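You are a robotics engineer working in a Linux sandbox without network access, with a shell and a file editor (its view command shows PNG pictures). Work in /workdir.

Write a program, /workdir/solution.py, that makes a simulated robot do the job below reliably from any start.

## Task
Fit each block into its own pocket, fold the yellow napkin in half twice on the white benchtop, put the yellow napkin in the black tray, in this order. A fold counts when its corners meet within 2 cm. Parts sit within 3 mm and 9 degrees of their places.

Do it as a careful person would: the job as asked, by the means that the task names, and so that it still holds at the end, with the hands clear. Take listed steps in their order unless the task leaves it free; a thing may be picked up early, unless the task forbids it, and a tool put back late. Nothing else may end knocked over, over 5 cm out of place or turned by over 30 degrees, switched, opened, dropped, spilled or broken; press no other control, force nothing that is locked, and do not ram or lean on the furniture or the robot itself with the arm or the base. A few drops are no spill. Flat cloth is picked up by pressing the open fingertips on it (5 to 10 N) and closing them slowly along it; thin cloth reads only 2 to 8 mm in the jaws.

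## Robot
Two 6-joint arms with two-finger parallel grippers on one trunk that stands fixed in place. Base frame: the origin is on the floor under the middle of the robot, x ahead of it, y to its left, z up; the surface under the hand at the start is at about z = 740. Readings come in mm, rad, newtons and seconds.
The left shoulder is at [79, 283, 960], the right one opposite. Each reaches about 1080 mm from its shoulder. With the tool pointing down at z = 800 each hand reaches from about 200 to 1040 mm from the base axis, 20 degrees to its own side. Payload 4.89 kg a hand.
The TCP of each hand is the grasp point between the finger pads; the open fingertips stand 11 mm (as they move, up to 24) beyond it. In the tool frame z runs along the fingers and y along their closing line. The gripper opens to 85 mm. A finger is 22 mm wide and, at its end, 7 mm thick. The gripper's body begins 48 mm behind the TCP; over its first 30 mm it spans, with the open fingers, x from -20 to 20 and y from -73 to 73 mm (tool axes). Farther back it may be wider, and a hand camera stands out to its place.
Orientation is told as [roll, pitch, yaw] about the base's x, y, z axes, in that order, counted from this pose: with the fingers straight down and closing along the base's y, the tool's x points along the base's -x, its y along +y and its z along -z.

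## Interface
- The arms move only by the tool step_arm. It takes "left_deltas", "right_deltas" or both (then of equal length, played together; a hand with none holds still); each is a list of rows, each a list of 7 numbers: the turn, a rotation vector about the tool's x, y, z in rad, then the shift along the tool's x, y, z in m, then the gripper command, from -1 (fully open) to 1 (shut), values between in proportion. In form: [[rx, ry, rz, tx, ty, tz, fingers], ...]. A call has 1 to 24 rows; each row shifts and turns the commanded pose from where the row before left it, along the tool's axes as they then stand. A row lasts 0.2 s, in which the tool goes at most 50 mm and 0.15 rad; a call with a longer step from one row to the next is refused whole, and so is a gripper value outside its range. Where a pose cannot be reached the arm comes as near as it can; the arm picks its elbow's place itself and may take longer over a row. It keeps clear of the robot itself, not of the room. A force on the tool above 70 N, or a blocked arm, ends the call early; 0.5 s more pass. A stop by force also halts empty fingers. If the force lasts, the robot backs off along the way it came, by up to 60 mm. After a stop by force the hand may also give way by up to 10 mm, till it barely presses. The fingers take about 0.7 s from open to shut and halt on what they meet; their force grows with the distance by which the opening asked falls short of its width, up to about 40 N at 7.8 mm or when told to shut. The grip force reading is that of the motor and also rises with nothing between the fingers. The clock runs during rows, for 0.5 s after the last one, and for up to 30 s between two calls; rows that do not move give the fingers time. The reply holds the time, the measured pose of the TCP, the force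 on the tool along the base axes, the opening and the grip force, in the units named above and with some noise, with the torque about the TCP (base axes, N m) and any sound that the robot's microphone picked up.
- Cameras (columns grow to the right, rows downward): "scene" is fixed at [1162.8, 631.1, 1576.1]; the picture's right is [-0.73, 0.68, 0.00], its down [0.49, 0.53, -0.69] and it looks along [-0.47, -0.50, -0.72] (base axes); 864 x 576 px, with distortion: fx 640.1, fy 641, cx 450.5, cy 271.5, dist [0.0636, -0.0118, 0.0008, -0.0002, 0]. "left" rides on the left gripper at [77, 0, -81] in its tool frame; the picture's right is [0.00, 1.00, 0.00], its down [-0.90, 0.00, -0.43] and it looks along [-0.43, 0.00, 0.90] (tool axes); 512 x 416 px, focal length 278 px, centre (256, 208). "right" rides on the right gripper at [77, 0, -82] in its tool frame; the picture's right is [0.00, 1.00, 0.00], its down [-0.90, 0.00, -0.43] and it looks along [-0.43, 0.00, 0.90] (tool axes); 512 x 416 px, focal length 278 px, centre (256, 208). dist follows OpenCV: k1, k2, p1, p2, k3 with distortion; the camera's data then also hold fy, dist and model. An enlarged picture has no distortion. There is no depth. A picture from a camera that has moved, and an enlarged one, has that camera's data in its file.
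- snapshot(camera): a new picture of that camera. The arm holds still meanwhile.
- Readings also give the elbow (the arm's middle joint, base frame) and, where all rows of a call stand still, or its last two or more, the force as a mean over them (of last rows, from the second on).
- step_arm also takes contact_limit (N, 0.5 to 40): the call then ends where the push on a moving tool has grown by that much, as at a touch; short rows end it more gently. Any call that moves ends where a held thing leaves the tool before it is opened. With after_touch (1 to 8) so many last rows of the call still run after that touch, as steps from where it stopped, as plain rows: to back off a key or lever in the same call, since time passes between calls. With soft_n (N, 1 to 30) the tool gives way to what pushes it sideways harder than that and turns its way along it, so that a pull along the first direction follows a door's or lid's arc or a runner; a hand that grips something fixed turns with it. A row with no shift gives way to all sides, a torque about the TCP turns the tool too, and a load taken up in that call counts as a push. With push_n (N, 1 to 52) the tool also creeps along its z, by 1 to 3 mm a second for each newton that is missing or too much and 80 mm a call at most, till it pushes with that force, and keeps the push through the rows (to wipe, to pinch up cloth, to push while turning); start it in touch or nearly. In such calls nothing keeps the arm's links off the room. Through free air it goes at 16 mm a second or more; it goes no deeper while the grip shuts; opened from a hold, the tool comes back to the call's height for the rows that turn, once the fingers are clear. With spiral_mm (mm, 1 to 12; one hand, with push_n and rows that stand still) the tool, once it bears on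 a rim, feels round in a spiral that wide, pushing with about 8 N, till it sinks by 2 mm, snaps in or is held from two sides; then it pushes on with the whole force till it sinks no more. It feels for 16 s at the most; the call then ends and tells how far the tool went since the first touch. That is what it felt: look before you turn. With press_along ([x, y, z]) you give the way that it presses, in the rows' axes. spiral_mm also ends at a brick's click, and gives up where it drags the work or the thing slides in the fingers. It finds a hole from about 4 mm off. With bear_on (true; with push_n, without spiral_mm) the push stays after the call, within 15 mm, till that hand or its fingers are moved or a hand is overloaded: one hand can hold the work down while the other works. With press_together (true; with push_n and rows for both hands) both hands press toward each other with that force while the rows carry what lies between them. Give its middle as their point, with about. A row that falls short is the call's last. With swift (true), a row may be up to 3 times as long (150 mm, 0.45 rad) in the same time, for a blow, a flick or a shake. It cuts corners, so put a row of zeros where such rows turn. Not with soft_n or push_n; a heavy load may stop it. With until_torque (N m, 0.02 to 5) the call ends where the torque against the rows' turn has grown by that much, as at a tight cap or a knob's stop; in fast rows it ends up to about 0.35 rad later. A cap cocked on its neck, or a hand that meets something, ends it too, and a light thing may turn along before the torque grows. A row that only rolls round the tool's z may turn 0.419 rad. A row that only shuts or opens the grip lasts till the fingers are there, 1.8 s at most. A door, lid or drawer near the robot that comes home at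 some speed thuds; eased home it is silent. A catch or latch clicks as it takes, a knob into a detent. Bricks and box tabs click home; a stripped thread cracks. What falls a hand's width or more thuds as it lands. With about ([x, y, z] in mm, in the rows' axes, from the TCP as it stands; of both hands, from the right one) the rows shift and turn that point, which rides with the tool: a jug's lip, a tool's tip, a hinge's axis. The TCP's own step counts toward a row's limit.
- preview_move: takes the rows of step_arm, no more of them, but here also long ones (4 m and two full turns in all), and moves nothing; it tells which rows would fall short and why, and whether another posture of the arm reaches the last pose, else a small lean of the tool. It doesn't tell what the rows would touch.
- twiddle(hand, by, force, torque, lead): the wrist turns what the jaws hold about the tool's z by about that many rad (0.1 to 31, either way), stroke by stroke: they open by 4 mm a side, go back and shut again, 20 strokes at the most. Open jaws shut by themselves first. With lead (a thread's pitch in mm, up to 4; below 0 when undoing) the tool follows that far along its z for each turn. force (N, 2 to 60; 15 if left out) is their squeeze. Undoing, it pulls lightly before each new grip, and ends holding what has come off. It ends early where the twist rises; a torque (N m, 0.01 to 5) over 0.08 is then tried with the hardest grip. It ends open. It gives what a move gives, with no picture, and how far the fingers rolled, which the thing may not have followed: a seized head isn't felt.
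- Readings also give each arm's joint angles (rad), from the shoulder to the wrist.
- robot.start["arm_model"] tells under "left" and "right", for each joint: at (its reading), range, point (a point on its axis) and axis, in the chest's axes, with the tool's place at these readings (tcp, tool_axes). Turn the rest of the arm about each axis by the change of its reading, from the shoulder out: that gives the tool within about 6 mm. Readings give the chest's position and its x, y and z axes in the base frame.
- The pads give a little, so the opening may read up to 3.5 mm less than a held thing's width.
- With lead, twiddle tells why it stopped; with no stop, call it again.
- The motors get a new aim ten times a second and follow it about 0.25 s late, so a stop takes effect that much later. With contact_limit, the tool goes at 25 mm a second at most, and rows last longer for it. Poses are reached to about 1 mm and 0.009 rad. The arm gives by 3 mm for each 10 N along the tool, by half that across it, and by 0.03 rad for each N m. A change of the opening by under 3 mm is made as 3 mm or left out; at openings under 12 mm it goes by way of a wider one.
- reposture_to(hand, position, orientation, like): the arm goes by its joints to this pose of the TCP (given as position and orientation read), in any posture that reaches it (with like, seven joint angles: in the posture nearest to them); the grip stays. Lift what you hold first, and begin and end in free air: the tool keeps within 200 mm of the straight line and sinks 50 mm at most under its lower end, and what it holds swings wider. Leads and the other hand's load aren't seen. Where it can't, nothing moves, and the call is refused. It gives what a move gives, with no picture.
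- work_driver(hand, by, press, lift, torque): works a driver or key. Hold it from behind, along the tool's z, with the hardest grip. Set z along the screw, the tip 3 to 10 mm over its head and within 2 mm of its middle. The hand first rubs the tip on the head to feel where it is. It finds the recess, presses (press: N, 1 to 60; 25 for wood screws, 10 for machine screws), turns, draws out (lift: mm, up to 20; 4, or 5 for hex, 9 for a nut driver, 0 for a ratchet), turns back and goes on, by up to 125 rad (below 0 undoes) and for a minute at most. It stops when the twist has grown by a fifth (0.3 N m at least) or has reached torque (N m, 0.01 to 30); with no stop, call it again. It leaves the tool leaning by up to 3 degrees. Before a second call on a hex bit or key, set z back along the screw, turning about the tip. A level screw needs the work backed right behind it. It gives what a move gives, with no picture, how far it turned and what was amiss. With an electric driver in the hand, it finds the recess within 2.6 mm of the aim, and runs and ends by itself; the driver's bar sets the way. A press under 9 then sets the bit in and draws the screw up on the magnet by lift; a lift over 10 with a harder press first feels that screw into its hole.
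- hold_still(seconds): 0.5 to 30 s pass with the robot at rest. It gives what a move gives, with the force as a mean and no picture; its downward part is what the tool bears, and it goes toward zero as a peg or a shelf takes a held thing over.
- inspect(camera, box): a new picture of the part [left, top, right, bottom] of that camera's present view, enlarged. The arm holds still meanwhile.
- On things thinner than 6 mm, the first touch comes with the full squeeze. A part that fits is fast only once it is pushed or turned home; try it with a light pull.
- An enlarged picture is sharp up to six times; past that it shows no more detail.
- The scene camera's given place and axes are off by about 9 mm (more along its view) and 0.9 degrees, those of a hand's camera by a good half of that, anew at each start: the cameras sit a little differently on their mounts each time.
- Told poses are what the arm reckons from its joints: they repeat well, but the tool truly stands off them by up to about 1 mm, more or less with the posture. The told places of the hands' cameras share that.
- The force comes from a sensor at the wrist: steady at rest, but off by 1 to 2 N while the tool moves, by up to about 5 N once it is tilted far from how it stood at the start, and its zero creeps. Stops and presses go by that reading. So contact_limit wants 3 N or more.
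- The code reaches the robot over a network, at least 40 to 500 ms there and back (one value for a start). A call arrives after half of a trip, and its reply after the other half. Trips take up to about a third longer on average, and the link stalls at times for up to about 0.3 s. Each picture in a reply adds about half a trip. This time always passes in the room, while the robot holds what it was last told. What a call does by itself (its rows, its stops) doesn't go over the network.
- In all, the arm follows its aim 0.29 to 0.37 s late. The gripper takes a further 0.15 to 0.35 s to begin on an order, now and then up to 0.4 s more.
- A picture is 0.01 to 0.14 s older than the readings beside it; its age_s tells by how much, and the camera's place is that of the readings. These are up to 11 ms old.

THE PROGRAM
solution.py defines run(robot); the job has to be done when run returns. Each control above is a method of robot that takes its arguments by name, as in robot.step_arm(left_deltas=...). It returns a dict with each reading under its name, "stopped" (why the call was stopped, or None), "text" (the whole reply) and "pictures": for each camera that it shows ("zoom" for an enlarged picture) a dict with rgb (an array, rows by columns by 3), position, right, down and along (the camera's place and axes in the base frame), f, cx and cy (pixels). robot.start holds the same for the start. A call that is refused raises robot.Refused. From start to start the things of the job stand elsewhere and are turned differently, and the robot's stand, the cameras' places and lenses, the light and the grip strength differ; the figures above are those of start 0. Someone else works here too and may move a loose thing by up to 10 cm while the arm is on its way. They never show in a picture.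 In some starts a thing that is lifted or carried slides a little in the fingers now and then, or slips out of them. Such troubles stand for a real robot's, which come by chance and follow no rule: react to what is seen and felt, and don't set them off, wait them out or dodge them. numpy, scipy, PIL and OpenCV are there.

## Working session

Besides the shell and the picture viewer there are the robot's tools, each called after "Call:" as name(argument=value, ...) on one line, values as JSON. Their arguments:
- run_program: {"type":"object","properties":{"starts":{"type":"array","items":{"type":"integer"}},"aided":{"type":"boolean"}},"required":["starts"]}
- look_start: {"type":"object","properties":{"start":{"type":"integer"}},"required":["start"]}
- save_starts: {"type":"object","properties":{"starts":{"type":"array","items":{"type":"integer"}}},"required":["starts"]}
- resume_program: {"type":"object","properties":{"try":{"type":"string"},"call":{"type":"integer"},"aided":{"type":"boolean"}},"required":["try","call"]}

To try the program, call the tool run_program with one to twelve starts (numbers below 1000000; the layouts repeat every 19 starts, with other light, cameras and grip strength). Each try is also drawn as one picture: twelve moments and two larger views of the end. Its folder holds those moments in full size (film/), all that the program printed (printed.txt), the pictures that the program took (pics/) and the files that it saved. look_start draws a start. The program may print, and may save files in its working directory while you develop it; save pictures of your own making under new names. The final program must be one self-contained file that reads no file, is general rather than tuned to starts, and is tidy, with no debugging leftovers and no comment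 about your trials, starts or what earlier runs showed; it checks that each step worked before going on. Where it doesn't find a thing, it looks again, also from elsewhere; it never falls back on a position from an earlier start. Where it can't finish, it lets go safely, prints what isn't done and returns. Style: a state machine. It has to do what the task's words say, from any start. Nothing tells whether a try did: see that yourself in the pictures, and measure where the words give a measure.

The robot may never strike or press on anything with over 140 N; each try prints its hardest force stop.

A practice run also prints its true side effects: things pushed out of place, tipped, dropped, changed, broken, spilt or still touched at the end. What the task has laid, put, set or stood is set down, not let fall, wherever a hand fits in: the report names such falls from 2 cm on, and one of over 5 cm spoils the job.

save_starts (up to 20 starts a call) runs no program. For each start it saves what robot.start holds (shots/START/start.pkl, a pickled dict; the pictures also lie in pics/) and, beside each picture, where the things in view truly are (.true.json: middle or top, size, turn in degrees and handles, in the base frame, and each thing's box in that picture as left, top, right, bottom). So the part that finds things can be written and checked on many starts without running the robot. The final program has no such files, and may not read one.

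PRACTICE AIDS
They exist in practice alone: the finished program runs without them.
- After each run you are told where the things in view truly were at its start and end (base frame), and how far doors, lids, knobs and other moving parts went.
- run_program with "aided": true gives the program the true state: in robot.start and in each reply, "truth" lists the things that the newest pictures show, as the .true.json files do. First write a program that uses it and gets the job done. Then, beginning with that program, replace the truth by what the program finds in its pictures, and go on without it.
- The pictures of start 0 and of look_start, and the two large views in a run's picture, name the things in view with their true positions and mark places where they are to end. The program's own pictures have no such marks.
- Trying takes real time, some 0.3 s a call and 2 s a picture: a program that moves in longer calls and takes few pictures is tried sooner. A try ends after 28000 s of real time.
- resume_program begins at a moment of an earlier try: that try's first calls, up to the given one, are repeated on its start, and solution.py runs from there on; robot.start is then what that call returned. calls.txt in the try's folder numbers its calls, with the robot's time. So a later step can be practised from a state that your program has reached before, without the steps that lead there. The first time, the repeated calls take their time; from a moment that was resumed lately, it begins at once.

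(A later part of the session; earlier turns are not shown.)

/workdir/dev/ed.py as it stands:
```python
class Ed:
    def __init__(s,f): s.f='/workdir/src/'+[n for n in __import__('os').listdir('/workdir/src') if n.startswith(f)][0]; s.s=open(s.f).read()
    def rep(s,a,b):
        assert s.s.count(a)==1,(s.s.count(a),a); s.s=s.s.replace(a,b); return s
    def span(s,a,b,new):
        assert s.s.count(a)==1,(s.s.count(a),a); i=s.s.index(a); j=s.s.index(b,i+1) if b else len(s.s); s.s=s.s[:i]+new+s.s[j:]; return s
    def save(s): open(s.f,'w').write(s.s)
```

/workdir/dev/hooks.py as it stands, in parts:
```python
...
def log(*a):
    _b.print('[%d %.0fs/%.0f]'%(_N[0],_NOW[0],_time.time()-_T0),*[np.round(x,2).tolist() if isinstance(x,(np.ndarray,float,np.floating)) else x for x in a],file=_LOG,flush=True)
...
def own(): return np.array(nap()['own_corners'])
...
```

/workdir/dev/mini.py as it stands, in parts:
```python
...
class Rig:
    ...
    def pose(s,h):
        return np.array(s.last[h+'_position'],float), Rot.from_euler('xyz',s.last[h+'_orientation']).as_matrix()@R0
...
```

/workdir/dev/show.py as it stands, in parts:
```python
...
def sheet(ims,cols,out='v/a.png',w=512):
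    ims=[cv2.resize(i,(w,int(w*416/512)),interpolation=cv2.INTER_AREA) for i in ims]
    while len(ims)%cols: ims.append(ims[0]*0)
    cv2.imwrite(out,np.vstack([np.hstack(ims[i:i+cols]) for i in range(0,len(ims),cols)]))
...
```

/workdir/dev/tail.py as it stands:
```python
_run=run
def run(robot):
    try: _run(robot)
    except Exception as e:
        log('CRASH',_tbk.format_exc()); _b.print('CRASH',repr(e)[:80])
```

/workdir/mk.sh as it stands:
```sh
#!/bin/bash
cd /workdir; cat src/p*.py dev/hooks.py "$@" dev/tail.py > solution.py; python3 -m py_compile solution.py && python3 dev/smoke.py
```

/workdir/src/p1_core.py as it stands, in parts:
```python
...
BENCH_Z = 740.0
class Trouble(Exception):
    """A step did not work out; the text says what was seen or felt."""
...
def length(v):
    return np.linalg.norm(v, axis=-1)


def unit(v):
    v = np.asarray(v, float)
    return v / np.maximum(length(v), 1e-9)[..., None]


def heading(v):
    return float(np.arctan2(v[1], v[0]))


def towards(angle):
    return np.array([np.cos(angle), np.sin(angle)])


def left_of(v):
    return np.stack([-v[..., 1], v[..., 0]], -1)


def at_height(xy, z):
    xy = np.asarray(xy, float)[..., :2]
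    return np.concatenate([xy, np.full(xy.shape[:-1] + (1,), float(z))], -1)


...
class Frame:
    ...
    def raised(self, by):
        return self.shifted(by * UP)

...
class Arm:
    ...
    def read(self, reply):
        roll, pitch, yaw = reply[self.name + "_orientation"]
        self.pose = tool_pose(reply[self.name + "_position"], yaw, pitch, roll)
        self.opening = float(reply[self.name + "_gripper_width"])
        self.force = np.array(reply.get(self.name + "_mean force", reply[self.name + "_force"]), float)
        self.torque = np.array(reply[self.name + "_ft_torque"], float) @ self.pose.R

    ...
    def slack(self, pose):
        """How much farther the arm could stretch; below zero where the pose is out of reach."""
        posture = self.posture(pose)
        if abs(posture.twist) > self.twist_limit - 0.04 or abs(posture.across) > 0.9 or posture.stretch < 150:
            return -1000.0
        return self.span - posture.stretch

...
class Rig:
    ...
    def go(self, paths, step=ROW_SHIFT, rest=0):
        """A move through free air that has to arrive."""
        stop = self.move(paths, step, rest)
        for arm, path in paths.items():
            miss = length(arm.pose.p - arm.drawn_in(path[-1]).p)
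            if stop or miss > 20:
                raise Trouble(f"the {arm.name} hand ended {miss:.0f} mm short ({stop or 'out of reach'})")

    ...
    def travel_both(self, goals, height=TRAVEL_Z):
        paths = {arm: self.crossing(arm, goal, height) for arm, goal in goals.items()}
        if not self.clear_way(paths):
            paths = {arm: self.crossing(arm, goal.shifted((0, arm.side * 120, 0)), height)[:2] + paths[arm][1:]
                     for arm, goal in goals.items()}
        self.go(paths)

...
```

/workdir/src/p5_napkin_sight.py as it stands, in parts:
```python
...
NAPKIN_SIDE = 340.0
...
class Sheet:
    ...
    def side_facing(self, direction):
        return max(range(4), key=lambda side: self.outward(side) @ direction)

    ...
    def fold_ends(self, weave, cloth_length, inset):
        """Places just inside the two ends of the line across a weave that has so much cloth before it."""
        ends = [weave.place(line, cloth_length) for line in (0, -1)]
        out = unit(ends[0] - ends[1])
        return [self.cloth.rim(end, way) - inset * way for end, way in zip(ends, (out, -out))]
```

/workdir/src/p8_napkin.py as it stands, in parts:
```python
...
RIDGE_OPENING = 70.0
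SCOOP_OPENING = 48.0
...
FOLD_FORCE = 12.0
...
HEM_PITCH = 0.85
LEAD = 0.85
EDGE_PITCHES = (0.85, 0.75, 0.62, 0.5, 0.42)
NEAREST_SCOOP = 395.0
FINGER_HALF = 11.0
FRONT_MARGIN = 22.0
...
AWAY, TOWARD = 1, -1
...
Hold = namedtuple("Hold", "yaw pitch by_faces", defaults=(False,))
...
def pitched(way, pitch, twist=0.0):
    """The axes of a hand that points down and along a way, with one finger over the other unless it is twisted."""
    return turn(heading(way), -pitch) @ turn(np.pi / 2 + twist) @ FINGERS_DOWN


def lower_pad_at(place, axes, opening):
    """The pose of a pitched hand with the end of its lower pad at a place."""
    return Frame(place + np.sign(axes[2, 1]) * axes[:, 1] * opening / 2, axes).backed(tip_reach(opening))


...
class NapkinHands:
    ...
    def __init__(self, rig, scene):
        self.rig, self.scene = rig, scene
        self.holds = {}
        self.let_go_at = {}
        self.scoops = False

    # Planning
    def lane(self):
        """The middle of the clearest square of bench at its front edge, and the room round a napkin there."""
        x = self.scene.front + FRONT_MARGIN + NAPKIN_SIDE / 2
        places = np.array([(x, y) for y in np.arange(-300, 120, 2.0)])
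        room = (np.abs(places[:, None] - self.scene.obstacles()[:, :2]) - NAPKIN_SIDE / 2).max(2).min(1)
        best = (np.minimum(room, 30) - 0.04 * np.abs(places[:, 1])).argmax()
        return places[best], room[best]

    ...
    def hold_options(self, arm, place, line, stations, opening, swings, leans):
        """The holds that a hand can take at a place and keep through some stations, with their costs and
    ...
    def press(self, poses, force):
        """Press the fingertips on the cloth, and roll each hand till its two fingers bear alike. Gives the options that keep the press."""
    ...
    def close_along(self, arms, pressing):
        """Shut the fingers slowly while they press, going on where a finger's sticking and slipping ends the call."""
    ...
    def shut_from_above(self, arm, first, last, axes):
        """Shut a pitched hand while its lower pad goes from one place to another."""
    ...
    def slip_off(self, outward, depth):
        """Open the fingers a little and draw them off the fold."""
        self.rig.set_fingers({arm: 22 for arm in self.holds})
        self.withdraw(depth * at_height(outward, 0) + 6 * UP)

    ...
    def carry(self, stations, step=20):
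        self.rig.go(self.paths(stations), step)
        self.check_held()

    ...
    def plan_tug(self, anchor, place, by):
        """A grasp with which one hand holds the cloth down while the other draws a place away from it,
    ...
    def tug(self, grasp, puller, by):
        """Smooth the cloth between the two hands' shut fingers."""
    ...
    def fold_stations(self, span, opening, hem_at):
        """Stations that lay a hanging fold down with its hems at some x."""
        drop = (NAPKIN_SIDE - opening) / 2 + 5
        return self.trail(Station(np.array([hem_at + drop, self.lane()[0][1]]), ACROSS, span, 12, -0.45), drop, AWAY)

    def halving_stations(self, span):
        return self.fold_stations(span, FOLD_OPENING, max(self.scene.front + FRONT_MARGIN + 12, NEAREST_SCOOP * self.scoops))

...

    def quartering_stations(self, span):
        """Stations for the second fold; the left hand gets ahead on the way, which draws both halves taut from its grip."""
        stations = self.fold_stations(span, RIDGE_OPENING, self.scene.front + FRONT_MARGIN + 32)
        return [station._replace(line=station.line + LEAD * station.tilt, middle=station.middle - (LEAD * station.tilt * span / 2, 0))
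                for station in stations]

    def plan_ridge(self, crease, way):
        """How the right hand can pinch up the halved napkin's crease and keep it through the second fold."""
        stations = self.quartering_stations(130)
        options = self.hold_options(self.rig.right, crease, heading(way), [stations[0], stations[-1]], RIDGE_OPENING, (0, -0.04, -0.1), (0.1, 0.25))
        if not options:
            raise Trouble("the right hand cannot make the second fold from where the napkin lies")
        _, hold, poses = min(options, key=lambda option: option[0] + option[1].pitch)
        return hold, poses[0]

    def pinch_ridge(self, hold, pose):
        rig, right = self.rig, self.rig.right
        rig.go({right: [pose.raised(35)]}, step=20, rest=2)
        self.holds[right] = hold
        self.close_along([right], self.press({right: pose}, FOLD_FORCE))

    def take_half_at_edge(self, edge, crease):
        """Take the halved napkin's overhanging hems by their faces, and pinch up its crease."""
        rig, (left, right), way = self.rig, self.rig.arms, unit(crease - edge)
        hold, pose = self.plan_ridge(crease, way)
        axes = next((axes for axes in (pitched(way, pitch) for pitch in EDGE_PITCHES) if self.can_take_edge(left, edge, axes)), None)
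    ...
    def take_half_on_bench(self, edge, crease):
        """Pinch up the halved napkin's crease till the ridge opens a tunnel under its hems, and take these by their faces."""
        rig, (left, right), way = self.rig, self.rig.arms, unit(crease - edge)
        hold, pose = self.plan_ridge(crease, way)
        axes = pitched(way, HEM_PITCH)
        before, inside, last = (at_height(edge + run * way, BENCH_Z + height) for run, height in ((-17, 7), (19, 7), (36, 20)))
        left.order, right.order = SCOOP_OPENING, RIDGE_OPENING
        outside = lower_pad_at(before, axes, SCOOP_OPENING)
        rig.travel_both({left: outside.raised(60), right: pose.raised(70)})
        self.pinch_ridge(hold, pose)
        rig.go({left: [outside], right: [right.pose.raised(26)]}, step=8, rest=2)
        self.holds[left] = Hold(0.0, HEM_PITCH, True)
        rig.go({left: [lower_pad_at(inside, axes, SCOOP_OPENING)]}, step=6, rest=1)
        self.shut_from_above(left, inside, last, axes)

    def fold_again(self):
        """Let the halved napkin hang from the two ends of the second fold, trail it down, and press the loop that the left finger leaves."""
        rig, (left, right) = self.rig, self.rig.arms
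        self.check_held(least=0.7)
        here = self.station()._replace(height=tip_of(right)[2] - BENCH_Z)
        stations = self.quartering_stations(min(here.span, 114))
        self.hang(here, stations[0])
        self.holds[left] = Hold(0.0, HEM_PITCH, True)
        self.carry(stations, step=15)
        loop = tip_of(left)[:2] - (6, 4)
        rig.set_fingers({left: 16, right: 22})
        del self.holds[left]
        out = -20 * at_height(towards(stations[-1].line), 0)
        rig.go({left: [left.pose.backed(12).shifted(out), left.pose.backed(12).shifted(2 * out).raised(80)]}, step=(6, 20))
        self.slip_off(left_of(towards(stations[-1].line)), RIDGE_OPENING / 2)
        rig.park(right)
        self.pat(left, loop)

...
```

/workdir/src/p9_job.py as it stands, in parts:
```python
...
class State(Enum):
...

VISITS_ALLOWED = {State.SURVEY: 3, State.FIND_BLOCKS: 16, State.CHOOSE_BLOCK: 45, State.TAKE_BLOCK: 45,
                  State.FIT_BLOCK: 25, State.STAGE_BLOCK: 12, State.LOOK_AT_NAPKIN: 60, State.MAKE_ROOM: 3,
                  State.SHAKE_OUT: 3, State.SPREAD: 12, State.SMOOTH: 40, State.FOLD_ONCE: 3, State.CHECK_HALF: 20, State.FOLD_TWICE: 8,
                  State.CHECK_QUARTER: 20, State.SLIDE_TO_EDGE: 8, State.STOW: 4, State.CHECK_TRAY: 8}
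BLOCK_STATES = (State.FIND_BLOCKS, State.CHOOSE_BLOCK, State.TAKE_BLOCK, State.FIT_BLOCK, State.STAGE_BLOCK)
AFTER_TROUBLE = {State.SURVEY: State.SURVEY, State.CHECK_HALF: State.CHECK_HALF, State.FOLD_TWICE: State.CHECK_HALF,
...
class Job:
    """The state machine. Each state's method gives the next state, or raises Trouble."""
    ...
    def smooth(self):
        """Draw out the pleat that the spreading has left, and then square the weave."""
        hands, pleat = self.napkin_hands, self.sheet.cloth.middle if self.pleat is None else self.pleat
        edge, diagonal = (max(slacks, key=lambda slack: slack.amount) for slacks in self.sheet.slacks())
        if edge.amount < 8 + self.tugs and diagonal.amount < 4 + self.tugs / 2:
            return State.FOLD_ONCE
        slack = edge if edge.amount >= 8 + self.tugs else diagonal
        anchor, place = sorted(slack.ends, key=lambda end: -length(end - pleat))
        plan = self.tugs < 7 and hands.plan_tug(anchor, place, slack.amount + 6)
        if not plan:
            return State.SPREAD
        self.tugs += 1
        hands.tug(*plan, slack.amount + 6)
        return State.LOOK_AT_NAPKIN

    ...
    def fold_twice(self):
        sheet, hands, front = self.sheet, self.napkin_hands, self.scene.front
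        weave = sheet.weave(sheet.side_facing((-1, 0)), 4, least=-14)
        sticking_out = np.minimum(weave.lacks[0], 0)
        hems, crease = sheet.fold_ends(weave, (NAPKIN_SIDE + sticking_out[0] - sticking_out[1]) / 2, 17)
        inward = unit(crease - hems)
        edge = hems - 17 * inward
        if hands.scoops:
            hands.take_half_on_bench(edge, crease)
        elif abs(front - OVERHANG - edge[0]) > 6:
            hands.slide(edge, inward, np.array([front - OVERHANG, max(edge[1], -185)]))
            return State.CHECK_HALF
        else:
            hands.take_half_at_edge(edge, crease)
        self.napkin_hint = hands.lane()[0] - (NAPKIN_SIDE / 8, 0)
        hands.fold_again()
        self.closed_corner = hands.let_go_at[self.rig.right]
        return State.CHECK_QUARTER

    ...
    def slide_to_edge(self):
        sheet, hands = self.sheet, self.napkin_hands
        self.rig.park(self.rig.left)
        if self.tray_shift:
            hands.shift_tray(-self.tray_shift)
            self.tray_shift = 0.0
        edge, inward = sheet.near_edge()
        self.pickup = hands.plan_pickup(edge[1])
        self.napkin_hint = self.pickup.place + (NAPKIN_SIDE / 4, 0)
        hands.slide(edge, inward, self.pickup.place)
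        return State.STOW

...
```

```bash
cd /workdir; for f in runs/037_start*/log.txt; do tail -n1 $f | cut -c1-30; done | tr '\n' ' '
```

```text
[580 1235s/2641] PRINT Gave up [489 1009s/1859] PRINT Gave up [484 816s/840] PRINT Gave up a [329 708s/1049] PRINT Done. [462 1027s/1999] PRINT Gave up [528 1103s/2175] PRINT Gave up [366 785s/1387] PRINT Done. [121 231s/205] PRINT Gave up a [407 878s/1753] PRINT Gave up  [482 950s/1765] PRINT Done. [762 1456s/1671] PRINT Gave up [449 908s/1894] PRINT Done. 
```

```bash
cd /workdir && cp -r src /tmp/src_ctx10
python3 - <<'E'
exec(open('dev/ed.py').read())
e=Ed('p8')
e.rep("LEAD = 0.85\n","")
e.rep("        self.scoops = False\n","")
e.rep("NEAREST_SCOOP * self.scoops","NEAREST_SCOOP")
e.span("    def quartering_stations(self, span):","    def fold_again(self):",'''    def quartering_stations(self, span):
        return self.fold_stations(span, RIDGE_OPENING, self.scene.front + FRONT_MARGIN + 32)

    def take_half(self, edge, crease):
        """Pinch up the halved napkin's crease till the ridge opens a tunnel under its hems, and take these by their faces."""
        rig, (left, right), way = self.rig, self.rig.arms, unit(crease - edge)
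        stations = self.quartering_stations(130)
        options = self.hold_options(right, crease, heading(way), [stations[0], stations[-1]], RIDGE_OPENING, (0, -0.04, -0.1), (0.1, 0.25))
        if not options:
            raise Trouble("the right hand cannot make the second fold from where the napkin lies")
        _, hold, (pose, *_) = min(options, key=lambda option: option[0] + option[1].pitch)
        axes = pitched(way, HEM_PITCH)
        before, inside, last = (at_height(edge + run * way, BENCH_Z + height) for run, height in ((-17, 7), (19, 7), (36, 20)))
        left.order, right.order = SCOOP_OPENING, RIDGE_OPENING
        outside = lower_pad_at(before, axes, SCOOP_OPENING)
        rig.travel_both({left: outside.raised(60), right: pose.raised(70)})
        rig.go({right: [pose.raised(35)]}, step=20, rest=2)
        self.holds[right] = hold
        self.close_along([right], self.press({right: pose}, FOLD_FORCE))
        rig.go({left: [outside], right: [right.pose.raised(26)]}, step=8, rest=2)
        self.holds[left] = Hold(0.0, HEM_PITCH, True)
        rig.go({left: [lower_pad_at(inside, axes, SCOOP_OPENING)]}, step=6, rest=1)
        self.shut_from_above(left, inside, last, axes)

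''')
e.rep("        self.holds[left] = Hold(0.0, HEM_PITCH, True)\n        self.carry(stations, step=15)","        self.carry(stations, step=15)")
e.rep("""        out = -20 * at_height(towards(stations[-1].line), 0)
""","""        out = np.array([0.0, 20.0, 0.0])
""")
e.rep("self.slip_off(left_of(towards(stations[-1].line)), RIDGE_OPENING / 2)","self.slip_off((AWAY, 0), RIDGE_OPENING / 2)")
e.save()
e=Ed('p9')
e.span("        sheet, hands, front = self.sheet, self.napkin_hands, self.scene.front\n        weave = sheet.weave(sheet.side_facing","        self.napkin_hint = hands.lane()[0] - (NAPKIN_SIDE / 8, 0)",'''        sheet, hands = self.sheet, self.napkin_hands
        weave = sheet.weave(sheet.side_facing((-1, 0)), 4, least=-14)
        sticking_out = np.minimum(weave.lacks[0], 0)
        hems, crease = sheet.fold_ends(weave, (NAPKIN_SIDE + sticking_out[0] - sticking_out[1]) / 2, 17)
        hands.take_half(hems - 17 * unit(crease - hems), crease)
''')
e.span("VISITS_ALLOWED = {","BLOCK_STATES =",'''VISITS_ALLOWED = {State.SURVEY: 3, State.FIND_BLOCKS: 16, State.CHOOSE_BLOCK: 45, State.TAKE_BLOCK: 45,
                  State.FIT_BLOCK: 25, State.STAGE_BLOCK: 12, State.LOOK_AT_NAPKIN: 160, State.MAKE_ROOM: 8,
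                  State.SHAKE_OUT: 12, State.SPREAD: 45, State.SMOOTH: 90, State.FOLD_ONCE: 14, State.CHECK_HALF: 30,
                  State.FOLD_TWICE: 14, State.CHECK_QUARTER: 30, State.SLIDE_TO_EDGE: 12, State.STOW: 12, State.CHECK_TRAY: 12}
''')
e.rep("hands.plan_tug(anchor, place, slack.amount + 6)","hands.plan_tug(anchor, place, by)")
e.rep("hands.tug(*plan, slack.amount + 6)","hands.tug(*plan, by)")
e.rep("        plan = self.tugs < 7 and","        by = min(slack.amount + 6, 95)\n        plan = self.tugs < 7 and")
e.save()
E
cat > dev/b1.py <<'E'
LIMIT=3000
def _mx():
    O=own(); return length(O[:,None]-O).max()
def _half():
    O=own(); return min(max(length(O[0]-O[1]),length(O[2]-O[3])),max(length(O[0]-O[3]),length(O[1]-O[2])))
_c1,_c2,_c3=Job.check_half,Job.check_quarter,Job.check_tray
def c1(self):
    r=_c1(self); log('CHECK half',r.name,'%.0f'%_half()); return State.SPREAD if _half()>25 else r
def c2(self):
    r=_c2(self); log('CHECK quarter',r.name,'%.0f'%_mx()); return State.SHAKE_OUT if _mx()>(40 if not self.visits[State.CHECK_TRAY] else 24) else r
def c3(self):
    r=_c3(self); log('CHECK tray',r.name,'%.0f'%_mx()); self.stowed=self.stowed and _mx()<=20.5; return r if self.stowed else State.SHAKE_OUT
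Job.check_half,Job.check_quarter,Job.check_tray=c1,c2,c3
def _lim(name):
    f=getattr(Job,name)
    def g(self):
        if _time.time()-_T0>LIMIT: log('TIME'); VISITS_ALLOWED[State.LOOK_AT_NAPKIN]=0; return State.LOOK_AT_NAPKIN
        return f(self)
    setattr(Job,name,g)
_lim('spread'); _lim('shake_out')
E
./mk.sh dev/b1.py; grep -n "def fold_again" -A18 src/p8_napkin.py
```

```text
smoke ok
450:    def fold_again(self):
451-        """Let the halved napkin hang from the two ends of the second fold, trail it down, and press the loop that the left finger leaves."""
452-        rig, (left, right) = self.rig, self.rig.arms
453-        self.check_held(least=0.7)
454-        here = self.station()._replace(height=tip_of(right)[2] - BENCH_Z)
455-        stations = self.quartering_stations(min(here.span, 114))
456-        self.hang(here, stations[0])
457-        self.carry(stations, step=15)
458-        loop = tip_of(left)[:2] - (6, 4)
459-        rig.set_fingers({left: 16, right: 22})
460-        del self.holds[left]
461-        out = np.array([0.0, 20.0, 0.0])
462-        rig.go({left: [left.pose.backed(12).shifted(out), left.pose.backed(12).shifted(2 * out).raised(80)]}, step=(6, 20))
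463-        self.slip_off((AWAY, 0), RIDGE_OPENING / 2)
464-        rig.park(right)
465-        self.pat(left, loop)
466-
467-    def pat(self, arm, place):
468-        pose = arm.leaning_out(tips_at(place, 0, 0, 0), at_height(place, BENCH_Z))
```

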